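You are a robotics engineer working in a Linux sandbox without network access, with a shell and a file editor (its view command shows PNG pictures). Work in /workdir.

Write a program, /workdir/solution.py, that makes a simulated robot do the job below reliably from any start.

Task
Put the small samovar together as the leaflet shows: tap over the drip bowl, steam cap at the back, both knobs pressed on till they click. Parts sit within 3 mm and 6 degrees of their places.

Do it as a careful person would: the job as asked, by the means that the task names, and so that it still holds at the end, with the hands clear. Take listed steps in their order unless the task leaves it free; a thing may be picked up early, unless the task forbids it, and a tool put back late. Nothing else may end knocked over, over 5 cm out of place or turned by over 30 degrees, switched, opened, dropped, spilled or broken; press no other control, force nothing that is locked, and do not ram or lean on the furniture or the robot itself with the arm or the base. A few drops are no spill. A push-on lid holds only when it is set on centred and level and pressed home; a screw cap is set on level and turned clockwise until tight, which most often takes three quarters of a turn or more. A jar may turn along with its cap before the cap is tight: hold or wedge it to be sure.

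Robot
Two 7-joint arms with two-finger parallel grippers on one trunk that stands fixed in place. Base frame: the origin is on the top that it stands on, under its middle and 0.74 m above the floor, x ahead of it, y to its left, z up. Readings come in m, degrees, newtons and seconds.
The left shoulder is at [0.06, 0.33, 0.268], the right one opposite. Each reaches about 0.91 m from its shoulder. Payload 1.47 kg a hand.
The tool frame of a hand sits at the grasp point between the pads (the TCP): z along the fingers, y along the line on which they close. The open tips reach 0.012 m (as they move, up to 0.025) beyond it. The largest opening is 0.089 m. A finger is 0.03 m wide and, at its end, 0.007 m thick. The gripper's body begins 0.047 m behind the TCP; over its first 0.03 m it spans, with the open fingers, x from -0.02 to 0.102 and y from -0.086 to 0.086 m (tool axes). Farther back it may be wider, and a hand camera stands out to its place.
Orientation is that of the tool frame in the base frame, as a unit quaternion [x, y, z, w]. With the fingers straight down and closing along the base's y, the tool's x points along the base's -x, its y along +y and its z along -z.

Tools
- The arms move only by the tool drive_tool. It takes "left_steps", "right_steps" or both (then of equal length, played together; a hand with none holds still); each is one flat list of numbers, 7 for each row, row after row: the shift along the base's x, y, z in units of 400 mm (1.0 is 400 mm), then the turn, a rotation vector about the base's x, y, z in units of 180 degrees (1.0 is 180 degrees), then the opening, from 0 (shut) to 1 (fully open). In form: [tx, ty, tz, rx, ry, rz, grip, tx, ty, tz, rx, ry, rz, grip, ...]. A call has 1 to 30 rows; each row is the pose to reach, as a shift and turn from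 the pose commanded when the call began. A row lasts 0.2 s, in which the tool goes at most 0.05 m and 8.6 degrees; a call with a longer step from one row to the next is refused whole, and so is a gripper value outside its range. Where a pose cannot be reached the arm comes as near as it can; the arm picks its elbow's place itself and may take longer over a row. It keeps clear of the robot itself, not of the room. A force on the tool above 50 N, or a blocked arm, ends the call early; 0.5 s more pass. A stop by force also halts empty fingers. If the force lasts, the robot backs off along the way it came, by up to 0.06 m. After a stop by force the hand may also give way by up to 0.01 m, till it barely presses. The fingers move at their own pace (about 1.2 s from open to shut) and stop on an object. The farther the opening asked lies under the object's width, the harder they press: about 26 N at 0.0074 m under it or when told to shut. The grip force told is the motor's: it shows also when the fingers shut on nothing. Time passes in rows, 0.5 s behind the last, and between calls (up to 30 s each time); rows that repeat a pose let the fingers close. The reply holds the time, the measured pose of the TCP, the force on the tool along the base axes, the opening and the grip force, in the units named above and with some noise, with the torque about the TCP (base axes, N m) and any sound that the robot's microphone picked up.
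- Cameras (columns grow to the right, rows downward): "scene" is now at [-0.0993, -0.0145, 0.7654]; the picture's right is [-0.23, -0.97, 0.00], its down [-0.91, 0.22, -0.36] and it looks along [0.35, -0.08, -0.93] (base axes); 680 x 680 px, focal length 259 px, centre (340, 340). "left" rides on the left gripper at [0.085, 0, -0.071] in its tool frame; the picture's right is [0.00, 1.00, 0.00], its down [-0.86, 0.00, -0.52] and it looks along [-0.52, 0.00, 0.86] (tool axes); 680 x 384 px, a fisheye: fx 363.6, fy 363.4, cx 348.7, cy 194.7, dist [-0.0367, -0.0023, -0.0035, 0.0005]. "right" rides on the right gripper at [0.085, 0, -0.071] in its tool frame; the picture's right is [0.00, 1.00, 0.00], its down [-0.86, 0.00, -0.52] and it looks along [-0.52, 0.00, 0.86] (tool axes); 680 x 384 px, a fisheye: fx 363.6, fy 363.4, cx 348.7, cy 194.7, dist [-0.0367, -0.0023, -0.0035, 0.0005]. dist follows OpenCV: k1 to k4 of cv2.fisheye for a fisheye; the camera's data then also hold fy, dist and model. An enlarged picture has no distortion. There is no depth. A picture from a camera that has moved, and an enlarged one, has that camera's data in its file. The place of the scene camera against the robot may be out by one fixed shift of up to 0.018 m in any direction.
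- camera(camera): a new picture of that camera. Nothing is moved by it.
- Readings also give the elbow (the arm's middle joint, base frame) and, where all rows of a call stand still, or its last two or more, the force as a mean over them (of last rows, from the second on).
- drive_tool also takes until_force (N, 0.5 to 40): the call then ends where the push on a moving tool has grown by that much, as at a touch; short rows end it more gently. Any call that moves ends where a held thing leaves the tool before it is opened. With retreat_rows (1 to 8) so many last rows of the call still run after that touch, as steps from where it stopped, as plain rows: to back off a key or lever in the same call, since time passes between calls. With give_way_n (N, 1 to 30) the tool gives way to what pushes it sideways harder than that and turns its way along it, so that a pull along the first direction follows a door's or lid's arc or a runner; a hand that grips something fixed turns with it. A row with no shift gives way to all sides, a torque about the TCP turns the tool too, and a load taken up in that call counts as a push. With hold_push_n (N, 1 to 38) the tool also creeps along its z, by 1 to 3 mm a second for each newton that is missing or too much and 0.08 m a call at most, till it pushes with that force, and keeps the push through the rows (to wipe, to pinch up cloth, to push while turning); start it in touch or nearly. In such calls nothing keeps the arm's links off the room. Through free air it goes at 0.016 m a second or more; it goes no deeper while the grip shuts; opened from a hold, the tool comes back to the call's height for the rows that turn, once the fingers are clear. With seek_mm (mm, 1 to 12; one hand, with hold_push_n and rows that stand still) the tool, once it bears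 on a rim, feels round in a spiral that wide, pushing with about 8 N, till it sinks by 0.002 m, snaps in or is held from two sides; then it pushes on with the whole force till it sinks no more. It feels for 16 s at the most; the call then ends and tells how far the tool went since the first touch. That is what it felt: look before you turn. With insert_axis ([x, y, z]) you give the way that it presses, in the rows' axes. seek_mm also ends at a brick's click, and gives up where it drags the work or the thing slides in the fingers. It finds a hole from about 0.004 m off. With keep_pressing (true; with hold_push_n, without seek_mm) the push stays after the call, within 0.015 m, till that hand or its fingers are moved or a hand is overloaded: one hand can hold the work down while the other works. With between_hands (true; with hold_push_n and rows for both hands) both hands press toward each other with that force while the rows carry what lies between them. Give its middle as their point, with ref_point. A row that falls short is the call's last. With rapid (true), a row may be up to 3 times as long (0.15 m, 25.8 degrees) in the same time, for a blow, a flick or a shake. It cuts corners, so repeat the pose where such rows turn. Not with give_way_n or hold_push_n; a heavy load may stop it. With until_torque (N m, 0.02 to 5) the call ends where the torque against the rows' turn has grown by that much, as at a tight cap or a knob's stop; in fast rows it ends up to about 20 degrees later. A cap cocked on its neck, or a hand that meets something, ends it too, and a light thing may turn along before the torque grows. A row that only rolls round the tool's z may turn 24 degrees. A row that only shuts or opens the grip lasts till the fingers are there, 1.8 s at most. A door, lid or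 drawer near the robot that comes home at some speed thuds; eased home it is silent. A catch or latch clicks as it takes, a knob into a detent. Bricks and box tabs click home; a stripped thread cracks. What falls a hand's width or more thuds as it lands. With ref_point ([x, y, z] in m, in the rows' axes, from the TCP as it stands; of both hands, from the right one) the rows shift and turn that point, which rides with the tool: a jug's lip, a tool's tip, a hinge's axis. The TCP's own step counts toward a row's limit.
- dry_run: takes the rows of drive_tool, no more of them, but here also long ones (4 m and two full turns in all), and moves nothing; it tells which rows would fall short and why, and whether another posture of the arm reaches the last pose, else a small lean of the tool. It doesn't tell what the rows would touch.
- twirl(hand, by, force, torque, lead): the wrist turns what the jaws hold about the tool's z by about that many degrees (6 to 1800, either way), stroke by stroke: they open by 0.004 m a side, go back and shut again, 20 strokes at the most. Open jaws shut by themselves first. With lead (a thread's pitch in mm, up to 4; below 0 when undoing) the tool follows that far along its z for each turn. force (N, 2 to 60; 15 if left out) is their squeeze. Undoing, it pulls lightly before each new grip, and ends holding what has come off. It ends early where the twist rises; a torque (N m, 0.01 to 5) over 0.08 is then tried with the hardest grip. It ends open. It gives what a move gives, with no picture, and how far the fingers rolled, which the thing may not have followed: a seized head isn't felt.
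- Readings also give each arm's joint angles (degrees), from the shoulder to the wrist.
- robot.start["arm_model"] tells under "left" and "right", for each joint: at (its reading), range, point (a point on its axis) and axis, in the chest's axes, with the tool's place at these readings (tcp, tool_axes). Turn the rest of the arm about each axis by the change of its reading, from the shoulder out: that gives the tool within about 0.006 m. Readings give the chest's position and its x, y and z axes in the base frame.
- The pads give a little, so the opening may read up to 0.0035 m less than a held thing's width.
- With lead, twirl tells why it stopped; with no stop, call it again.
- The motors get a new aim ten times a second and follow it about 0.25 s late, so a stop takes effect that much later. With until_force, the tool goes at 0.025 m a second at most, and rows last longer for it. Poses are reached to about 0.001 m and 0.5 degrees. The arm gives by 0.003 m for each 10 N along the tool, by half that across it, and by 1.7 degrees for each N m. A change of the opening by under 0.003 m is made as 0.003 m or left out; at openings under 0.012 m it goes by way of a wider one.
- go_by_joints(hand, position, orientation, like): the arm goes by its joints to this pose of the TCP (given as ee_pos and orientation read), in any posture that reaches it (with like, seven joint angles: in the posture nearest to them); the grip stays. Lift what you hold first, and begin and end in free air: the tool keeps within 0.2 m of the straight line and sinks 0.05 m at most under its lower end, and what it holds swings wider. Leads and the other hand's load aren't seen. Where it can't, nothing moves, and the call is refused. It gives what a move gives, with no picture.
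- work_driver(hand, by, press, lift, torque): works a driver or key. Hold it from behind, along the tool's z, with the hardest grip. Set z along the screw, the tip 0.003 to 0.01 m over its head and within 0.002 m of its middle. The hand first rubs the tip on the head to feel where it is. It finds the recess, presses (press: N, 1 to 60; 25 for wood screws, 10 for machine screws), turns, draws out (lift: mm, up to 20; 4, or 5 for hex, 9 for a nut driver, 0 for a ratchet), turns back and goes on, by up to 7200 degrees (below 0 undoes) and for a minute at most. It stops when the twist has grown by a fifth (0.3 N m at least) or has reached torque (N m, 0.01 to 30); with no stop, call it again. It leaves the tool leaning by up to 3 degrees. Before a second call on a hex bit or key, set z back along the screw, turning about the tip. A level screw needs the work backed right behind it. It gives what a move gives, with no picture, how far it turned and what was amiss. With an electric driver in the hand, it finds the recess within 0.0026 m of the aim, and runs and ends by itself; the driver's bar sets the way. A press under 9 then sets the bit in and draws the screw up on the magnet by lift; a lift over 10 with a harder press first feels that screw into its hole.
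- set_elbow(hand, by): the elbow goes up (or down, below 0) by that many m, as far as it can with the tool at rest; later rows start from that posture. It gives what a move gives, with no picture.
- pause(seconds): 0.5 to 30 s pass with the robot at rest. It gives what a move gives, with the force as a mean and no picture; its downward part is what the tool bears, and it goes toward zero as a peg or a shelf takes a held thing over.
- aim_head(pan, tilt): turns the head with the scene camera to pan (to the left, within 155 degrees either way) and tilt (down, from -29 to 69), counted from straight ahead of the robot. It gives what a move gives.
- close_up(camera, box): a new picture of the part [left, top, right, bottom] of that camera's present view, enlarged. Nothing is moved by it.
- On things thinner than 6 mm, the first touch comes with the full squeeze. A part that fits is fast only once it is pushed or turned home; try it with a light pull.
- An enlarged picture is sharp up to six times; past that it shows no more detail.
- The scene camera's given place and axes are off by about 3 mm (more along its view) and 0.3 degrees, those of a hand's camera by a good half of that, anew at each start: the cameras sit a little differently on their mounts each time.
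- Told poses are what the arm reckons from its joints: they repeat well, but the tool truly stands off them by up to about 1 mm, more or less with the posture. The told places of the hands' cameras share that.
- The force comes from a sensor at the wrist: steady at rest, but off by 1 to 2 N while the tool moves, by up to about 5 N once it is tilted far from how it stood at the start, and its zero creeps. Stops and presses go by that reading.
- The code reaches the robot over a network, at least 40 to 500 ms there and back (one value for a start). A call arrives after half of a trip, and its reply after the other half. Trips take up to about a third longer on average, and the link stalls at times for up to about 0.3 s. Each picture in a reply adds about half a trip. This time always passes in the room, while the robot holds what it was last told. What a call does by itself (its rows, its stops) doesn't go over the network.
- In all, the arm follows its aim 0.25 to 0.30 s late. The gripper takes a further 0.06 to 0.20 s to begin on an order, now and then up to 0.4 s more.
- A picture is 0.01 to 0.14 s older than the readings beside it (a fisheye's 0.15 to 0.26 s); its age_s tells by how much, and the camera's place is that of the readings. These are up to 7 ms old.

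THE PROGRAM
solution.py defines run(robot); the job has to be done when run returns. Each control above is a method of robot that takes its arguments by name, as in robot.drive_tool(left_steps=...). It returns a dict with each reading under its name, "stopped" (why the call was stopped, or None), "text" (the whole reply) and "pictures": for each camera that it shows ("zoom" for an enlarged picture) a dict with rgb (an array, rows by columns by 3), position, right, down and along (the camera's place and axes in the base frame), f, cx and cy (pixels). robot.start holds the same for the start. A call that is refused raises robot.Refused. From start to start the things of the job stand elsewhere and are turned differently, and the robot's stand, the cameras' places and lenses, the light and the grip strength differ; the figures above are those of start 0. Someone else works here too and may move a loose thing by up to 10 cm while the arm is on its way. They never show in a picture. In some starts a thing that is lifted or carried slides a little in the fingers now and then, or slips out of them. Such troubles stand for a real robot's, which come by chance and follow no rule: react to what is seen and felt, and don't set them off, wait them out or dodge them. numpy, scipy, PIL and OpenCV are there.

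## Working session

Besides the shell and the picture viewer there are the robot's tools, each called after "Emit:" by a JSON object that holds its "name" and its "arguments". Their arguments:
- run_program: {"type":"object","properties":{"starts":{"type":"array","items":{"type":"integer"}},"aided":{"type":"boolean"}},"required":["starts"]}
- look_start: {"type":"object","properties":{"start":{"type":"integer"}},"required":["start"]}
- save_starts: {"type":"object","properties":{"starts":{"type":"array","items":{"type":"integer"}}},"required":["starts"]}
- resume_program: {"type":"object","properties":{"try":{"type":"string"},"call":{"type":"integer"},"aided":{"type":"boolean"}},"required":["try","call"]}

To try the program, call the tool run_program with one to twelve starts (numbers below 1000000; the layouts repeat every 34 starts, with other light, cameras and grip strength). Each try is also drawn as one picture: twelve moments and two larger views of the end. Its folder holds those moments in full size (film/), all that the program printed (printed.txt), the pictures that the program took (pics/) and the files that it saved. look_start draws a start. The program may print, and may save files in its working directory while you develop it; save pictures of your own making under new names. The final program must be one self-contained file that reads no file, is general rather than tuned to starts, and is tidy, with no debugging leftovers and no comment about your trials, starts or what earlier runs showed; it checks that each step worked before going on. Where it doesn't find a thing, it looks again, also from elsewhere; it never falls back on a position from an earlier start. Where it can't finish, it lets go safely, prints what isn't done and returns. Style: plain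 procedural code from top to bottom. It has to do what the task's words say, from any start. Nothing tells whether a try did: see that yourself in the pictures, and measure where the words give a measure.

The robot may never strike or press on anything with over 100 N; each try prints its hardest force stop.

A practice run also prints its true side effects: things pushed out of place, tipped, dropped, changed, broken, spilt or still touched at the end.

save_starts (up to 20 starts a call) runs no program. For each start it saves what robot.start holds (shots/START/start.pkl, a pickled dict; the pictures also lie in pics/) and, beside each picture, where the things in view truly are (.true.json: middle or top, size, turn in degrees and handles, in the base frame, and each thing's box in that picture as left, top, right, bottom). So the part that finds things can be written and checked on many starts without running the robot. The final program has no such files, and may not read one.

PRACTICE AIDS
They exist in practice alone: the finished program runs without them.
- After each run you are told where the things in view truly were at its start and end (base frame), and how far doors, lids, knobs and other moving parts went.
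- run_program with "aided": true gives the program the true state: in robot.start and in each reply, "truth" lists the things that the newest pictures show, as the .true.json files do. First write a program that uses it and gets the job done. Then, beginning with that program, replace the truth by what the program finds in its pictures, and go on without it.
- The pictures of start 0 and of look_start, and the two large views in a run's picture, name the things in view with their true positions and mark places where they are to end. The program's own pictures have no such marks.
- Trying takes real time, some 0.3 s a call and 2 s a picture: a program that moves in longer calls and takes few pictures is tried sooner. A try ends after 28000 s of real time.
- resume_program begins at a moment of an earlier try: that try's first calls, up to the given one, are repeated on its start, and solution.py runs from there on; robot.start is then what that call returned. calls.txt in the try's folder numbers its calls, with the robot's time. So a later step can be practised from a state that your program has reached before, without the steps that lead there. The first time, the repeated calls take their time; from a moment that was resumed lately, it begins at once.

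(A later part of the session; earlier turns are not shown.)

```bash
cd /workdir; wc -l src/*; cat src/f_arm.py src/g_move.py
```

```text
   96 src/a_geom.py
  160 src/b_shapes.py
   71 src/c_parts.py
  141 src/d_fit.py
  223 src/e_find.py
  242 src/f_arm.py
  118 src/g_move.py
  154 src/h_look.py
  265 src/i_plan.py
  150 src/j_scene.py
  301 src/k_work.py
 1921 total
# ---------------------------------------------------------------- arm and hand models

OPEN = 0.0888
DOWN = about([1, 0, 0], 180)
CAMERA = pose([0.085, 0, -0.071], about([0, 1, 0], -31.1) @ about(UP, 90))
POLE = np.array([[0, 0, 0, 0.068]] + [[-0.03, 0, z, 0.06] for z in np.arange(0.03, 0.85, 0.05)])


def tip_reach(gap):
    """How far the finger tips stand beyond the TCP; they swing on 55 mm links."""
    return np.sqrt(0.055 ** 2 - (gap / 2 - 0.0089) ** 2) - 0.0295


def hand_balls(gap):
    """Balls (x, y, z, radius) that fill the hand, in the tool frame."""
    y, z = gap / 2 / MM, tip_reach(gap) / MM
    finger = [(x, y + 3.5, z - d, 3.7) for x in (-12, -6, 0, 6, 12)
              for d in (3.6, 9, 15, 21, 28, 35)]
    finger += [(x, y + 8.7, z - d, 5.2) for x in (-3, 3) for d in (15, 22, 29, 36)]
    finger += [(x, y + 8 + k * (12 - y), z - 45 + k * (-10 - z), 8.5)
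               for x in (-7, 7) for k in (0, 0.33, 0.66)]
    finger += [(0, y + 20, z - 56, 10), (0, y + 30, z - 64, 9), (0, 0.7 * y + 47, -40 - 0.6 * y, 10),
               (0, 0.4 * y + 44, -78, 10)]
    half = finger + [(x, w, -61, 16) for x in (-6, 13) for w in (0, 19, 37)]
    half += [(2, w, -86, 29) for w in (0, 26)] + [(0, 17, -118, 36), (0, 10, -145, 40),
                                                  (0, 46, -163, 12)]
    rest = [(0, 0, -178, 40), (91, 0, -81, 20), (45, 0, -114, 9), (58, 0, -106, 9), (70, 0, -98, 9)]
    return np.array(half + [(x, -w, h, r) for x, w, h, r in half if w] + rest) * MM


def read_arm(start, hand):
    model, axes = start['arm_model'][hand], np.array(start['chest axes']).T
    points = np.array(model['point'] + [model['tcp']]) @ axes.T + start['chest position']
    axis = unit(np.array(model['axis']) @ axes.T)
    cross = np.cross(np.eye(3), axis[:, None])
    return dict(at=np.array(model['at']), limits=np.array(model['range']).T, points=points,
                axis=axis, cross=cross,
                tool=Rotation.from_matrix(axes @ np.array(model['tool_axes']).T).as_matrix())


def forward(hand, joints):
    """For rows of joint angles: the joints' places and axes and the tool's pose."""
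    arm = STATE[hand]['arm']
    a = np.radians(joints - arm['at'])[..., None, None]
    turns = np.eye(3) + np.sin(a) * arm['cross'] + (1 - np.cos(a)) * (arm['cross'] @ arm['cross'])
    turn, places, axes = np.eye(3), [np.tile(arm['points'][0], (len(joints), 1))], []
    for j in range(7):
        turn = turn @ turns[:, j]
        axes.append(turn @ arm['axis'][j])
        places.append(places[-1] + turn @ (arm['points'][j + 1] - arm['points'][j]))
    return np.stack(places[:7], 1), np.stack(axes, 1), pose(places[7], turn @ arm['tool'])


def solve_joints(hand, joints, goal, rounds=25):
    """The least change of each row of joints that reaches goal, and whether it does."""
    low, high = STATE[hand]['arm']['limits'] + [[3], [-3]]
    for i in range(rounds + 1):
        places, axes, tool = forward(hand, joints)
        miss = np.hstack([goal[..., :3, 3] - tool[:, :3, 3],
                          0.2 * rotvec(goal[..., :3, :3] @ tool[:, :3, :3].transpose(0, 2, 1))])
        if i == rounds or norm(miss).max() < 0.1 * MM:
            return joints, norm(miss) < 0.5 * MM
        slope = np.concatenate([np.cross(axes, tool[:, None, :3, 3] - places), 0.2 * axes], 2)
        for _ in range(2):
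            gram = slope.transpose(0, 2, 1) @ slope + 5e-5 * np.eye(6)
            step = np.degrees(slope @ np.linalg.solve(gram, miss[..., None]))[..., 0]
            slope = slope * ~((joints <= low) & (step < 0) | (joints >= high) & (step > 0))[..., None]
        step *= np.minimum(1, 30 / (np.abs(step).max(1, keepdims=True) + 1e-9))
        joints = np.clip(joints + step, low, high)


def arm_balls(hand, joints):
    """Balls round the links (0 to 4 the upper arm, then forearm and wrist), and the tool's pose."""
    places, axes, tool = forward(hand, joints)
    shoulder, upper, elbow, wrist, flange = places[:, [1, 2, 3, 4, 6]].transpose(1, 0, 2)
    bend = wrist - axes[:, 4] * np.sum((wrist - elbow) * axes[:, 4], 1, keepdims=True) * 0.75
    back = flange - 0.1 * tool[:, :3, 2]
    balls = [(shoulder + k * (upper - shoulder), 0.065) for k in (0.25, 0.5, 0.75, 1)]
    balls += [(elbow, 0.075), ((elbow + bend) / 2, 0.065)]
    balls += [(bend + k * (wrist - bend), 0.055) for k in (0, 0.2, 0.4, 0.6, 0.8)]
    balls += [(wrist, 0.062), ((wrist + back) / 2, 0.052), (back, 0.05), ((back + flange) / 2, 0.042)]
    return np.stack([np.c_[p, np.full(len(p), r)] for p, r in balls], 1), tool


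def column_balls(hand):
    x, y, _ = STATE[hand]['arm']['points'][0]
    return np.array([[x, y, z, 0.052 if 0 < z < 0.18 else 0.066] for z in np.arange(0, 0.28, 0.03)])


def place_balls(tool, balls):
    middles = carry(tool, balls[:, :3])
    return np.concatenate([middles, np.broadcast_to(balls[:, 3:], middles.shape[:-1] + (1,))], -1)


def robot_part(hand, joints, gap):
    """Balls round one arm and its hand."""
    links, tool = arm_balls(hand, joints[None])
    grip = hand_balls(gap)
    return np.vstack([links[0], place_balls(tool[0], grip[grip[:, 3] > 0.005])])


def ball_gap(a, b):
    """The least gap between each row of balls a and the balls b."""
    square = (np.sum(a[..., :3] ** 2, -1)[..., None] + np.sum(b[..., :3] ** 2, -1)[..., None, :]
              - 2 * a[..., :3] @ np.swapaxes(b[..., :3], -1, -2))
    return ((np.sqrt(np.abs(square)) - b[..., None, :, 3]).min(-1) - a[..., 3]).min(-1)


def room_gap(room, balls, far=0.04):
    """The least gap, up to far, between each row of balls and the table or the room's points."""
    gap = np.minimum(balls[..., 2] - balls[..., 3], far)
    for low, high in ((0, 0.012), (0.012, 1)):
        some = (balls[..., 3] >= low) & (balls[..., 3] < high)
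        if some.any():
            bound = far + balls[some][:, 3].max()
            near = room.query(balls[some][:, :3], distance_upper_bound=bound)[0]
            gap[some] = np.minimum(gap[some], near - balls[some][:, 3])
    return gap.min(-1)


def body_gap(hand, joints, room, load):
    """The arm's least gap to the room and to the robot, and the tool's pose; load is in the hand."""
    links, tool = arm_balls(hand, joints)
    grip = place_balls(tool, load[load[:, 3] > 0.0095])
    others = np.vstack([STATE[other_hand(hand)]['balls'], column_balls(other_hand(hand)), POLE])
    front = np.concatenate([links[:, 9:], grip, place_balls(tool, load[load[:, 3] <= 0.0095][::6])], 1)
    gaps = [room_gap(room, links), ball_gap(np.concatenate([links[:, :9], front], 1), others) - 0.01,
            ball_gap(front, column_balls(hand)) + 0.004, ball_gap(front[:, 2:], links[:, :3]) + 0.012,
            np.min([links[..., 0] + 0.3, 0.95 - np.abs(links[..., 1])], (0, 2))]
    return np.min(gaps, 0), tool


def other_hand(hand):
    return HANDS[hand == 'left']


def between(a, b, length=0.01, degrees=4):
    """Poses on the straight way from a to b, b included."""
    spin = rotvec(b[:3, :3] @ a[:3, :3].T)
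    shift = b[:3, 3] - a[:3, 3]
    count = int(max(norm(shift) / length, np.degrees(norm(spin)) / degrees)) + 1
    share = np.arange(1, count + 1)[:, None] / count
    return pose(a[:3, 3] + share * shift, rot(share * spin) @ a[:3, :3])


def posture_cost(hand, joints):
    low, high = STATE[hand]['arm']['limits']
    slack = np.minimum(joints - low, high - joints)
    return (np.sum(np.maximum(0, 1 - slack / 22) ** 2, 1) * 2
            + 3 * np.maximum(0, 1 - np.abs(joints[:, 5]) / 35) ** 2
            + np.abs(joints[:, [2, 4]]).sum(1) / 300 + 0.7 * (joints[:, 5] < 0)
            + 0.5 * np.maximum(0, 1 - joints[:, 3] / 35))


def reach_cost(hand, tools):
    """A rough cost of reaching tool poses, inf where the wrist would be out of range."""
    wrist = tools[:, :3, 3] - 0.3 * tools[:, :3, 2] - STATE[hand]['arm']['points'][1]
    far, inward = norm(wrist), np.maximum(0, -np.sum(tools[:, :2, 2] * unit(wrist[:, :2]), 1))
    cost = inward + 8 * np.maximum(0, far - 0.6) + 8 * np.maximum(0, 0.25 - far)
    body = place_balls(tools, np.array([[0, 0, -0.09, 0.03], [0, 0, -0.2, 0.04], [0.09, 0, -0.08, 0.02]]))
    clear = ball_gap(body, np.vstack([column_balls('left'), column_balls('right'), POLE])) > 0
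    return np.where((far < 0.74) & (far > 0.12) & clear, cost, np.inf)


def find_posture(hand, stations, room, load, near=None):
    """Joints at the first of the stations from which the tool goes straight through the others.

    Returns the joints and their cost, or None.
    """
    near = joints_now(hand) if near is None else near
    low, high = STATE[hand]['arm']['limits']
    seeds = RNG.uniform(low, high, (50, 7)) * RNG.choice([0.1, 0.4, 1], (50, 1))
    seeds[:, 3], seeds[:36, 5] = RNG.uniform(60, 170, 50), RNG.uniform(20, 120, 36)
    seeds[:, 6] = RNG.uniform(low[6], high[6], 50)
    joints, good = solve_joints(hand, np.vstack([near, seeds]), stations[-1], 20)
    joints, cost = joints[good], np.zeros(good.sum())
    way = [stations[-1]] + [p for a, b in zip(stations[::-1], stations[-2::-1])
                            for p in between(a, b, 0.03, 12)]
    for goal in way:
        if not len(joints):
            return None
        moved, good = solve_joints(hand, joints, goal, 8)
        gap = body_gap(hand, moved, room, load)[0]
        good &= (gap > 0.008) & (np.abs(moved - joints).max(1) < 25)
        cost = np.maximum(cost, posture_cost(hand, moved) + 30 * np.maximum(0, 0.03 - gap))
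        joints, cost = moved[good], cost[good]
    if not len(joints):
        return None
    best = np.argmin(cost + norm(joints - near) / 250)
    return joints[best], cost[best]


def find_path(hand, goal, room, load, lean=180):
    """A clear way through joint space to goal: two trees grown toward each other, then shortened."""
    start = joints_now(hand)
    low, high = STATE[hand]['arm']['limits'] + [[4], [-4]]
    ends = np.array([start, goal])
    end_gap, end_tool = body_gap(hand, ends, room, load)
    load_gap = room_gap(room, place_balls(end_tool, load))
    lean = max(lean, angle(end_tool[:, :3, 2], -UP).max() + 5)

    def clear_share(a, b):
        count = int(np.abs(b - a).max() / 2.5) + 2
        joints = np.linspace(a, b, count)
        gap, tool = body_gap(hand, joints, room, load)
        away = norm(joints[:, None] - ends)
        good = gap > np.minimum(0.012, (end_gap - 0.002 + away * 2e-4).min(1))
        good &= room_gap(room, place_balls(tool, load)) > np.minimum(
            0.03, (load_gap - 0.003 + away * 6e-4).min(1))
        good &= angle(tool[:, :3, 2], -UP) < lean
        return 1.0 if good.all() else max(np.argmin(good) - 2, 0) / (count - 1)

    trees, path = [[[start]], [[goal]]], [start, goal] if clear_share(start, goal) == 1 else None
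    for i in range(1200):
        if path:
            break
        grown, rest = trees[i % 2], trees[1 - i % 2]
        aim = grown[RNG.integers(len(grown))][-1]
        if RNG.random() < 0.4:
            higher = shifted(forward(hand, aim[None])[2][0], RNG.normal([0, 0, 0.1], 0.06))
            aim = solve_joints(hand, aim[None], higher, 6)[0][0]
        else:
            aim = np.clip(aim + RNG.random() * (rest[0][0] - aim) + RNG.normal(0, 30, 7), low, high)
        for tree in (grown, rest):
            branch = min(tree, key=lambda b: norm(b[-1] - aim))
            share = clear_share(branch[-1], aim)
            if share == 0:
                break
            aim = branch[-1] + share * (aim - branch[-1])
            tree.append(branch + [aim])
            if tree is rest and share == 1:
                path = trees[0][-1] + trees[1][-1][-2::-1]
    for _ in range(40 if path and len(path) > 2 else 0):
        i, j = np.sort(RNG.choice(len(path) - 1, 2, replace=False))
        a, b = (path[k] + RNG.choice([0, 1, RNG.random()]) * (path[k + 1] - path[k]) for k in (i, j))
        shorter = path[:i + 1] + [a, b] + path[j + 1:]
        shorter = [q for q, r in zip(shorter, shorter[1:]) if norm(q - r) > 1e-6] + [goal]
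        if len(shorter) <= max(len(path), 4) and clear_share(a, b) == 1:
            path = shorter
        if len(path) <= 2:
            break
    return path
# ---------------------------------------------------------------- moving the robot

STATE = {}


class Trouble(Exception):
    """A step went wrong in a way that calls for a fresh look and another go."""


def begin(robot):
    STATE.clear()
    STATE.update(robot=robot, reply=robot.start, things=[], active=None)
    for hand in HANDS:
        STATE[hand] = dict(arm=read_arm(robot.start, hand), aim=tool_now(hand), grip=1.0, held=None,
                           mount=np.eye(4), calibrated=False, wood=None)
        stand_by(hand)


def stand_by(hand):
    """Notes where an arm stands while the other one works."""
    STATE['active'] = None
    STATE[hand]['balls'] = robot_part(hand, joints_now(hand), reading(hand, 'width'))


def others_than(*these):
    return [thing for thing in STATE['things'] if all(thing is not one for one in these)]


def room_of(things):
    points = np.vstack([carry(p, shape['skin']) for shape, p in solids(things)])
    return cKDTree(points, leafsize=32, balanced_tree=False, compact_nodes=False)


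def reading(hand, name):
    return np.array(STATE['reply'][f'{hand}_{name}'])


def joints_now(hand):
    return reading(hand, 'joint angles')


def tool_now(hand):
    return pose(reading(hand, 'ee_pos'), Rotation.from_quat(reading(hand, 'orientation')).as_matrix())


def drive(hand, poses, **options):
    """Takes the tool through poses, one a row. Returns why it stopped early, if it did."""
    me = STATE[hand]
    for first in range(0, len(poses), 30):
        rows, aim = np.array(poses[first:first + 30]), me['aim']
        steps = np.c_[(rows[:, :3, 3] - aim[:3, 3]) / 0.4, rotvec(rows[:, :3, :3] @ aim[:3, :3].T) / np.pi,
                      np.full(len(rows), me['grip'])]
        reply = STATE['robot'].drive_tool(**{hand + '_steps': steps.ravel().tolist()}, **options)
        STATE['reply'], me['aim'] = reply, rows[-1]
        if reply.get('heard'): log('  SOUND', reply['heard'])  #dbg
        if reply['stopped'] or 'out of reach' in reply['text']:
            if 'as much as was asked' not in str(reply['stopped']): log('  STOP', reply['stopped'] or reply['text'][-300:])  #dbg
            way = np.concatenate([between(a, b, 0.2 * MM, 0.5) for a, b in zip([aim, *rows], rows)])
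            now = tool_now(hand)
            me['aim'] = way[np.argmin(norm(way[:, :3, 3] - now[:3, 3]) + turn_between(way, now) * MM / 5)]
            return reply['stopped'] or 'out of reach'
    return None


def line(hand, goal, length=0.02, rest=0, **options):
    return drive(hand, list(between(STATE[hand]['aim'], goal, length, 6)) + [goal] * rest, **options)


def settle(hand, goal):
    """Takes the tool to goal through free air, and trims it if it then reads clearly off."""
    for _ in range(3):
        why = line(hand, goal, rest=1)
        if why:
            raise Trouble(f'the {hand} arm was stopped: {why}')
        now = tool_now(hand)
        if norm(now[:3, 3] - goal[:3, 3]) < 1.1 * MM and turn_between(now, goal) < 0.8:
            break
        log('  settle', (now - goal)[:3, 3] * 1000, np.degrees(rotvec(now[:3, :3] @ goal[:3, :3].T)))  #dbg
        STATE[hand]['aim'] = now


def set_gap(hand, gap):
    STATE[hand]['grip'] = float(np.clip(gap / OPEN, 0, 1))
    drive(hand, [STATE[hand]['aim']] * 2)


def travel(hand, path):
    """Follows a way through joint space in short stretches; False if one of them is refused."""
    for a, b in zip(path, path[1:]):
        for joints in np.linspace(a, b, int(np.abs(b - a).max() / 45) + 2)[1:]:
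            goal = forward(hand, joints[None])[2][0]
            try:
                STATE['reply'] = STATE['robot'].go_by_joints(
                    hand=hand, position=goal[:3, 3].tolist(), like=joints.tolist(),
                    orientation=Rotation.from_matrix(goal[:3, :3]).as_quat().tolist())
            except STATE['robot'].Refused:
                log('  REFUSED', hand, __import__('sys').exc_info()[1])  #dbg
                return False
            if STATE['reply'].get('heard'): log('  SOUND', STATE['reply']['heard'])  #dbg
            STATE[hand]['aim'] = tool_now(hand) if STATE['reply']['stopped'] else goal
            if STATE['reply']['stopped']:
                raise Trouble(f"the {hand} arm was stopped: {STATE['reply']['stopped']}")
    return True


def load_balls(hand):
    """Balls round the hand and what it holds, in the tool frame."""
    balls, held = hand_balls(reading(hand, 'width')), STATE[hand]['held']
    if held is None:
        return balls
    return np.vstack([balls, place_balls(held['in hand'], SHAPES[held['kind']]['balls'])])


def camera_pose(place, target, turn):
    """The tool pose that puts the hand's camera at place, facing target, its top toward turn."""
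    along = unit(np.subtract(target, place))
    right = unit(np.cross(along, turn))
    return pose(place, np.stack([right, np.cross(along, right), along], 1)) @ inv(CAMERA)
```

```bash
cd /workdir; cat src/h_look.py src/i_plan.py
```

```text
# ---------------------------------------------------------------- taking pictures

def fingers(tool, gap):
    return [(SHAPES['finger'], tool @ pose([0, s * gap / 2, tip_reach(gap)], about(UP, 90 - 90 * s)))
            for s in (1, -1)]


def robot_balls(hand):
    """Balls round all of the robot that can stand in the way of the hand's camera."""
    other = other_hand(hand)
    own = hand_balls(reading(hand, 'width'))
    own = own[(own[:, 3] > 0.008) & (own[:, 0] < 0.04)]
    return np.vstack([place_balls(tool_now(hand), own), place_balls(tool_now(other), hand_balls(OPEN)),
                      arm_balls(hand, joints_now(hand)[None])[0][0, :-2],
                      arm_balls(other, joints_now(other)[None])[0][0],
                      column_balls(hand), column_balls(other), POLE])


def snap(hand, points=None):
    """A view from the hand's camera, enlarged round the points if any are given."""
    me, tool = STATE[hand], tool_now(hand)
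    mend = tool @ me['mount'] @ inv(tool)
    if points is None:
        picture = STATE['robot'].camera(camera=hand)['pictures'][hand]
    else:
        lens = dict(STATE['robot'].start['pictures'][hand], camera=mend @ tool @ CAMERA)
        pixels, size = project(lens, points), np.array(lens['rgb'].shape[1::-1])
        low, high = np.clip(pixels.min(0) - 8, 0, size), np.clip(pixels.max(0) + 8, 0, size)
        half = np.clip((high - low) / 2, 50, size / 2)
        middle = np.clip((low + high) / 2, half, size - half)
        frame = [int(v) for v in (*(middle - half), *(middle + half))]
        picture = STATE['robot'].close_up(camera=hand, box=frame)['pictures']['zoom']
    if me['held']:
        me['held']['pose'] = tool @ me['held']['in hand']
    view = make_view(picture, mend, fingers(tool, reading(hand, 'width')), robot_balls(hand))
    return view if me['wood'] is None else paint(view, me['wood'])


def round_about(middle, radius):
    return middle + sphere_points(40) * radius


def middle_of(thing):
    return spot(thing['pose'], SHAPES[thing['kind']]['middle'])


def calibrate(hand):
    """Finds how the camera truly sits on the hand from where it sees the hand's own fingers."""
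    set_gap(hand, 0.03)
    tool = tool_now(hand)
    pair = fingers(tool, reading(hand, 'width'))
    view = snap(hand, np.vstack([carry(p, shape['hull']) for shape, p in pair]))
    view.update(hides=[], balls=np.zeros((0, 4)))
    eye, along = view['camera'][:3, 3], tool[:3, 2]
    tries = [pose(along * d) for d in np.arange(-12, 13, 4) * MM]
    fits = [fit([(shape, t @ p) for shape, p in pair], [view], 4 * MM, [3 * MM] * 3 + [0.15] * 3,
                pivot=eye, rounds=4) for t in tries]
    best = np.argmax([found for _, found in fits])
    if fits[best][1] > 0.66:
        STATE[hand]['mount'] = inv(tool) @ inv(fits[best][0] @ tries[best]) @ tool @ STATE[hand]['mount']
    set_gap(hand, OPEN)
    return fits[best][1] > 0.66


def room_for(hand):
    """What a hand has to keep clear of; before the survey, all that could stand on the table."""
    if STATE['things']:
        return room_of(others_than(STATE[hand]['held']))
    across = np.arange(-0.7, 0.7, 0.02)
    return cKDTree(np.vstack([grid(np.arange(0.1, 0.75, 0.02), across, [0.12, 0.19]),
                              grid(np.arange(0.46, 0.75, 0.02), across[10:-10], [0.27])]))


def go_by(hand, joints, room):
    """Takes an arm through free air to these joint angles, once the other is out of its way."""
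    if STATE['active'] == other_hand(hand):
        park(other_hand(hand))
    STATE['active'], held = hand, STATE[hand]['held']
    for _ in range(3):
        path = find_path(hand, joints, room, load_balls(hand), 12 if held and held['kind'] == 'tank' else 100)
        if not path or len(path) > 2: log('path', hand, path and len(path), joints.round())  #dbg
        if not path:
            return False
        if travel(hand, path):
            drive(hand, [STATE[hand]['aim']])
            return True
    return False


def go_to(hand, goals, most=1.6):
    """Takes the tool to the first of the goals that it reaches well."""
    room, load, failures = room_for(hand), load_balls(hand), 0
    for goal in goals:
        if room_gap(room, place_balls(goal, load)) > 0.015 and failures < 3:
            posture = find_posture(hand, [goal], room, load)
            if posture and posture[1] < most:
                if go_by(hand, posture[0], room):
                    return True
                failures += 1
    return False


def park(hand):
    """Takes a hand out to its side, high above everything."""
    side = 1 if hand == 'left' else -1
    STATE['active'] = hand
    done = go_to(hand, [pose([0.12, 0.66 * side, z], about(UP, 80 * side) @ DOWN)
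                        for z in (0.36, 0.4, 0.44, 0.48)])
    stand_by(hand)
    return done


def survey_views(hand, turn=0):
    """Wide views from above of the part of the table that a hand reaches."""
    me, side = STATE[hand], 1 if hand == 'left' else -1
    column, views = me['arm']['points'][0] * [1, 1, 0], []
    for way, aim in ((-52, 0.3), (-35, 0.6), (0, 0.3), (42, 0.3)):
        out = about(UP, way * side + turn)[:, 0]
        if go_to(hand, [camera_pose(column + (0.36 + d) * out + [0, 0, 0.48 + d], column + aim * out, out)
                        for d in (0, 0.02, 0.04)]):
            me['calibrated'] = me['calibrated'] or calibrate(hand)
            views.append(snap(hand))
    if me['wood'] is None and views:
        me['wood'] = wood_tone(views)
        views = [paint(view, me['wood']) for view in views]
    return views


def watch_poses(hand, points, far, hides, others):
    """Tool poses that show points from above, and from another side than the other views do."""
    middle, held = points.mean(0), STATE[hand]['held']
    yaw, lean, way = grid(np.arange(0, 360, 30), (0, 20, 40), np.arange(0, 360, 45)).T
    yaw, lean, way = (v[(lean > 0) | (way == 0)] for v in (yaw, lean, way))
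    turns = about(about(UP, way)[:, :, 0], lean) @ about(UP, yaw) @ DOWN
    tools = pose(middle - turns @ spot(CAMERA, [0, -far * (0.25 if held else 0.07), far]), turns)
    eyes, out = (tools @ CAMERA)[:, :3, 3], middle - STATE[hand]['arm']['points'][0]
    cost = lean / (2 if held else 20) + angle(turns[:, :, 0], out * [1, 1, 0]) / 150 + reach_cost(hand, tools)
    cost[angle(eyes - middle, UP) > 55] = np.inf
    for view in others:
        cost += np.maximum(0, 40 - angle(middle - eyes, middle - view['camera'][:3, 3])) / 6
    for i in np.flatnonzero(np.isfinite(cost)):
        cost[i] += 6 * hidden(points, eyes[i], hides).mean()
    return tools[np.argsort(cost)[:min(60, np.isfinite(cost).sum())]]


def watch(points, far, hides, zoom=None, count=2):
    """Views of points from different sides, by the hand that is best placed for it."""
    hands = [hand for hand in HANDS if STATE[hand]['held']] or sorted(HANDS, key=lambda hand: abs(
        norm(points.mean(0) - STATE[hand]['arm']['points'][0]) - 0.4) - 0.15 * (hand == STATE['active']))
    views = []
    for hand in hands:
        while len(views) < count and go_to(hand, watch_poses(hand, points, far, hides, views), 2.5):
            views.append(snap(hand, zoom))
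    return views
# ---------------------------------------------------------------- planning a grasp and a move

# For each part: the height on its axis at which the pads take it, its width there (both in mm)
# and the turns about its axis that the jaws may have.
ANY_TURN = range(0, 360, 15)
GRIPS = {
    'grate': [(27, 14.8, ANY_TURN)],
    'bowl': [(26, 55.6, ANY_TURN)],
    'tank': [(139, 39.5, (0, 180, 20, 160, 200, 340, 45, 135, 225, 315, 90, 270))],
    'plug': [(39, 4.6, (0, 180)), (37.6, 26.8, (90, 270))],
    'cover': [(20, 54, ANY_TURN)],
    'cap': [(9, 17.8, ANY_TURN), (13, 17.8, ANY_TURN)],
    'knob': [(16, 19, ANY_TURN), (19.5, 19, ANY_TURN)],
    'crown': [(35, 59, ANY_TURN)],
    'damper': [(32, 17.7, ANY_TURN)],
}
SLACK, HOVER, TIGHT = 8 * MM, 0.045, 0.7 * MM


def back_way(tools):
    """The way out from between the open fingers: up and back along them."""
    way, across = UP - tools[..., :3, 2], tools[..., :3, 1]
    return unit(way - across * np.sum(way * across, -1, keepdims=True))


def hand_gaps(tools, gap, room, ways, steps):
    """The hand's least gap to the room as it moves from each tool pose along its way."""
    balls, least = hand_balls(gap), np.full(len(tools), 0.005)
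    balls = balls + np.outer(np.clip(-balls[:, 2] / 15, 0, 0.004), [0, 0, 0, 1])
    for step in steps:
        some = least > 0
        moved = shifted(tools, step * ways)[some]
        least[some] = np.minimum(least[some], room_gap(room, place_balls(moved, balls), 0.005))
    return least


def tightness(gaps):
    return np.where(gaps > TIGHT, 3 * np.maximum(0, 1 - gaps / (3.5 * MM)) ** 2, np.inf)


def lean_cost(tools):
    """A cost for a leaning tool, more if its camera hangs under it."""
    lean = angle(tools[..., :3, 2], -UP)
    cost = (lean / 50) ** 2 + 2 * tools[..., 2, 1] ** 2 + 0.5 * np.maximum(0, -tools[..., 2, 0])
    return np.where((lean < 81) & (np.abs(tools[..., 2, 1]) < 0.8), cost, np.inf)


def list_grasps(kind):
    """Ways to take a part: the tool's pose in its frame, the jaws' turn, the width and a cost."""
    rows = []
    for number, (height, width, turns) in enumerate(GRIPS[kind]):
        pitches = np.arange(-30, 31, 15) if kind == 'tank' else np.arange(-165, 166, 7.5 if width < 30 else 15)
        for pitch, aside, deep in grid(pitches, np.arange(-12, 13, 2), (3, 4.5, 6.5)):
            cost = 0.3 * number + abs(pitch) / 60 + (aside / 10) ** 2 * (0.5 + width / 20)
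            cost += {3: 1.5, 4.5: 0.3, 6.5: 0}[deep] + (abs(aside) > 10)
            rows += [(height, width, turn, pitch, aside, deep, cost) for turn in turns]
    height, width, turn, pitch, aside, deep, cost = np.array(rows).T
    if kind == 'tank':
        cost += 2.5 * np.abs(np.sin(np.radians(turn)))
    tools = pose(height[:, None] * MM * UP, about(UP, turn) @ about([0, 1, 0], pitch) @ DOWN)
    offset = np.c_[aside * MM, 0 * aside, deep * MM - tip_reach(width * MM)]
    return tools @ pose(offset), turn, width * MM, cost


def best_attitudes(holds, widths, aim):
    """For each hold, the one of an aim's attitudes that suits it best, and its cost."""
    tools = aim['attitudes'] @ holds[:, None]
    tips = np.array([[x, y, 0, 1] for x in (-0.012, 0.012) for y in (-1, 1)]) * np.ones((len(holds), 1, 1))
    tips[..., 1] *= widths[:, None] / 2 + 3.5 * MM
    tips[..., 2] = tip_reach(widths)[:, None] - 3.6 * MM
    gaps = np.einsum('nak,ntk->nat', tools[:, :, 2], tips).min(2) - 3.7 * MM - aim['floor']
    costs = aim['attitude costs'] + lean_cost(tools) + tightness(gaps)
    return aim['attitudes'][costs.argmin(1)], costs.min(1)


def free_grasps(thing, aim):
    """The grasps that are clear where a part lies and that suit the aim, the best first."""
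    grasps, turns, widths, costs = list_grasps(thing['kind'])
    costs = costs + lean_cost(thing['pose'] @ grasps)
    grasps, turns, widths, costs = (v[np.isfinite(costs)] for v in (grasps, turns, widths, costs))
    holds = grasps if aim['keyed'] else pose(turn=about(UP, -turns)) @ grasps
    attitudes, extra = best_attitudes(holds, widths, aim)
    costs, tools = costs + extra, thing['pose'] @ grasps
    room, rest, own = room_of(STATE['things']), room_of(others_than(thing)), room_of([thing])
    order, found = np.argsort(costs)[:np.isfinite(costs).sum()], []
    for chunk in np.array_split(order, len(order) // 500 + 1):
        for width in np.unique(widths[chunk]):
            some = chunk[widths[chunk] == width]
            gaps = hand_gaps(tools[some], width + SLACK, room, back_way(tools[some]),
                             (0, 0.008, 0.02, HOVER))
            some, gaps = some[gaps > TIGHT], gaps[gaps > TIGHT]
            gaps = np.minimum(gaps, hand_gaps(tools[some], width, rest, UP, (0, 0.012)))
            gaps[hand_gaps(tools[some], width + 3 * MM, own, UP, [0]) < 0.5 * MM] = 0
            found += [dict(grasp=grasps[i], width=width, stance=attitudes[i] @ holds[i], cost=costs[i] + c)
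                      for i, c in zip(some, tightness(gaps)) if np.isfinite(c)]
        if len(found) > 900:
            break
    return sorted(found, key=lambda g: g['cost'])


def held_grasps(thing, aim):
    """The grasp that a hand already has, in the form that free_grasps gives."""
    grasp, width = inv(thing['in hand']), thing['width']
    hold = grasp if aim['keyed'] else pose(turn=about(UP, np.degrees(np.arctan2(*grasp[:2, 1])))) @ grasp
    attitudes, costs = best_attitudes(hold[None], np.array([width]), aim)
    return [dict(grasp=grasp, width=width, stance=attitudes[0] @ hold, cost=costs[0])]


def free_ends(grasp, aim, room):
    """The tool poses at an aim's frames where the hand is clear, and their costs."""
    tools, width = aim['frames'] @ grasp['stance'], grasp['width']
    gaps = hand_gaps(tools, width + SLACK - 1.5 * MM, room, back_way(tools), (0, 0.012, HOVER))
    some = gaps > TIGHT
    gaps[some] = np.minimum(gaps[some], hand_gaps(tools[some], width, room, UP, (0, aim['depth'] + 0.012)))
    costs = aim['frame costs'] + tightness(gaps)
    sight = unit(((tools @ CAMERA)[:, :3, 3] - aim['frames'][:, :3, 3]) * [1, 1, 0])
    costs += 2 * np.maximum(0, 0.2 - sight @ aim['outward']) ** 2
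    return tools[gaps > TIGHT], costs[gaps > TIGHT]


def plan_move(thing, aim, hands=HANDS):
    """The best hand, grasp, end pose and arm postures for taking a part to an aim, or None."""
    holder = [hand for hand in HANDS if STATE[hand]['held'] is thing]
    room, pairs, ends, counts = room_of(others_than(thing)), [], {}, {}
    for grasp in held_grasps(thing, aim) if holder else free_grasps(thing, aim):
        tool = thing['pose'] @ grasp['grasp']
        way, style = (tuple(p[:3].round(3).ravel()) for p in (tool[:, :3], grasp['stance']))
        if counts.get(way, 0) >= 2 or (style not in ends and len(ends) > 10000 / (len(aim['frames']) + 30)):
            continue
        if style not in ends:
            ends[style] = free_ends(grasp, aim, room)
        tools, costs = ends[style]
        counts[way] = counts.get(way, 0) + (len(tools) > 0)
        for hand in holder or hands:
            total = grasp['cost'] + costs + reach_cost(hand, tools) + 0.15 * (hand != STATE['active'])
            total += 0 if holder else reach_cost(hand, tool[None])
            pairs += [(total[i], hand, grasp, tool, tools[i]) for i in np.argsort(total)[:30] if total[i] < 99]
    best, postures = None, {}
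    for total, hand, grasp, tool, end in sorted(pairs, key=lambda pair: pair[0]):
        if len(postures) > (50 if best else 250) or (best and total + 0.5 > best['cost']):
            break
        load, joints = hand_balls(grasp['width'] + SLACK), [joints_now(hand)] if holder else []
        for stations in ([shifted(tool, HOVER * back_way(tool)), tool],
                         [shifted(end, (aim['depth'] + 0.025) * UP), end])[len(joints):]:
            at = stations[1]
            key = (hand, len(joints), *at[:3, :3].round(1).ravel(), *np.round(at[:3, 3] / 0.025))
            if key not in postures:
                postures[key] = find_posture(hand, stations, room, load, joints[0] if joints else None)
            if postures[key] is None:
                break
            total, joints = total + postures[key][1], joints + [postures[key][0]]
        if len(joints) == 2:
            total += norm(joints[0] - joints[1]) / 500
            if best is None or total < best['cost']:
                best = dict(grasp, hand=hand, cost=total, end=end, joints=joints, aim=aim)
    return best


def plan_steady(tank, plan):
    """A grasp on the tank's flue for the free hand, clear of the arm that carries out the plan."""
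    busy, hand, width = plan['hand'], other_hand(plan['hand']), GRIPS['tank'][0][1] * MM
    height, turn, pitch = grid((150, 140), range(0, 360, 15), range(-75, 76, 15)).T
    tools = pose(height[:, None] * MM * UP, about(UP, turn) @ about([0, 1, 0], pitch) @ DOWN)
    tools = tank['pose'] @ tools @ pose((6.5 * MM - tip_reach(width)) * UP)
    room, load = room_of(STATE['things']), hand_balls(width + SLACK)
    joints = np.vstack([plan['joints'][1], solve_joints(busy, plan['joints'][1][None], plan['end'])[0]])
    beside = np.vstack([robot_part(busy, q, plan['width'] + SLACK) for q in joints])
    apart = ball_gap(place_balls(tools, np.vstack([load[::3], [0, 0, -0.27, 0.055]])), beside)
    costs = tightness(hand_gaps(tools, width + SLACK, room, back_way(tools), (0, 0.008, 0.02, HOVER)))
    costs += reach_cost(hand, tools) + 0.5 * lean_cost(tools) + 40 * np.maximum(0, 0.06 - apart)
    costs[apart < 0.02] = np.inf
    found, parked, STATE[busy]['balls'] = [], STATE[busy]['balls'], beside
    for i in np.argsort(costs)[:min(60, np.isfinite(costs).sum())]:
        posture = find_posture(hand, [shifted(tools[i], HOVER * back_way(tools[i])), tools[i]], room, load)
        if posture:
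            found.append(dict(hand=hand, tool=tools[i], joints=posture[0], width=width,
                              cost=costs[i] + posture[1]))
        if len(found) > 4:
            break
    STATE[busy]['balls'] = parked
    return min(found, key=lambda f: f['cost']) if found else None


def seat_pose(thing):
    return thing['parent']['pose'] @ pose(thing['seat'])


def outward(thing):
    """The way from the samovar's axis to a part's seat; zero for a seat on the axis."""
    return thing['parent']['pose'][:3, :3] @ unit(thing['seat'] * [1, 1, 0])


def seat_aim(thing):
    """The aim that stands for a part's seat, at every turn that the part may have there."""
    period = KEYED.get(thing['kind'], 15)
    frames = seat_pose(thing) @ pose(turn=about(UP, np.arange(0, 360, period)))
    return {'frames': frames, 'frame costs': 0, 'attitudes': np.eye(4)[None], 'attitude costs': 0,
            'floor': -1, 'depth': thing['depth'], 'keyed': thing['kind'] in KEYED, 'seat': True,
            'outward': outward(thing)}


def floor_levels(points):
    """The height of the table or board under each point."""
    level = np.zeros(points.shape[:-1])
    for board in STATE['things']:
        if 'board' in board['kind']:
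            local = (points - board['pose'][:3, 3]) @ board['pose'][:3, :3]
            level[np.all(np.abs(local[..., :2]) < [0.13, 0.15], -1)] = 9 * MM
    return level


def table_aim(thing, tilts, lying=False, hands=HANDS):
    """The aim that stands for free level spots, handy for the arm that best reaches the part's seat."""
    shape, seat = SHAPES[thing['kind']], seat_pose(thing)[:3, 3]
    column = min((STATE[hand]['arm']['points'][0] for hand in hands),
                 key=lambda p: abs(norm(seat[:2] - p[:2]) - 0.41)) * [1, 1, 0]
    centre = np.mean([t['pose'][:3, 3] for t in STATE['things'] if 'board' in t['kind']], 0)
    spots = grid(np.arange(-0.14, 0.2, 0.02), np.arange(-0.46, 0.47, 0.02), [0]) + centre * [1, 1, 0]
    ring = about(UP, np.arange(0, 360, 30))[:, :, 0] * (min(shape['radius'], 0.06) + 0.012)
    levels = floor_levels(spots[:, None] + ring)
    spots = (spots + levels[:, :1] * UP)[np.ptp(levels, axis=1) == 0]
    points = room_of(others_than(thing)).data
    space = cKDTree(points[points[:, 2] > 0.01][::3, :2]).query(spots[:, :2])[0] - shape['radius']
    costs = 8 * np.abs(norm(spots - column) - 0.38) + 12 * np.maximum(0, 0.09 - space)
    costs += np.where(space > 0.025, RNG.uniform(0, 0.2, len(spots)), np.inf)
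    frames, frame_costs = [], []
    while len(frames) < 120 and np.isfinite(costs.min()):
        place, cost = spots[costs.argmin()], costs.min()
        costs[norm(spots - place) < 0.06] = np.inf
        for turn in about(UP, np.arange(0, 360, 30)):
            frames.append(pose(place, turn))
            frame_costs.append(cost)
    tilt, side, drop = grid(tilts, (1, -1), (0.5, 2.5, 4.5)).T
    attitudes = shifted(resting(shape, np.zeros(3), about([0, 1, 0], tilt * side)), drop[:, None] * MM * UP)
    return {'frames': np.array(frames).reshape(-1, 4, 4), 'frame costs': np.array(frame_costs),
            'attitudes': attitudes, 'attitude costs': (tilt - tilts[0]) / (40 if lying else 12) + (drop / 3) ** 2,
            'floor': 0, 'depth': 0.01, 'keyed': False, 'seat': False, 'outward': np.zeros(3)}


def plug_plan(plug):
    """The plug goes in while the other hand steadies the tank; else it is stood up for that hand."""
    plans = [plan_move(plug, seat_aim(plug), [hand]) for hand in HANDS if STATE[other_hand(hand)]['held'] is None]
    plans = [dict(plan, steady=plan_steady(plug['parent'], plan)) for plan in plans if plan]
    for plan in plans:
        plan['cost'] += plan['steady']['cost'] if plan['steady'] else np.inf
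    best = min(plans, key=lambda plan: plan['cost'], default=None)
    if best and best['cost'] < (4.5 if plug['set down'] == 0 else 7 if plug['set down'] < 3 else 99):
        return best
    tap = seat_pose(plug)[:3, 3] - plug['parent']['pose'][:3, 3]
    hand = max(HANDS, key=lambda h: unit(STATE[h]['arm']['points'][0] - plug['parent']['pose'][:3, 3]) @ tap)
    return plan_move(plug, table_aim(plug, (0,), hands=[hand])) or (best if best and best['steady'] else None)


def choose_plan(thing):
    """Straight to its seat if the grasp is a good one; else first stood up, or laid down, on the table."""
    kind, tilt = thing['kind'], angle(thing['pose'][:3, 2], UP)
    if kind == 'plug':
        return plug_plan(thing)
    direct = plan_move(thing, seat_aim(thing))
    if direct and (direct['cost'] < 3.5 or thing['set down'] > 3 or (tilt < 10 and thing['set down'])):
        return direct
    settles = {'knob': (0, 8), 'cap': (0, 10, 20), 'crown': (0, 20), 'damper': (0, 15),
               'tank': (0,)}.get(kind, (0, 20, 40, 60))
    return (plan_move(thing, table_aim(thing, settles)) or direct
            or (tilt > 45 and plan_move(thing, table_aim(thing, (95, 110, 125), True))))
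```

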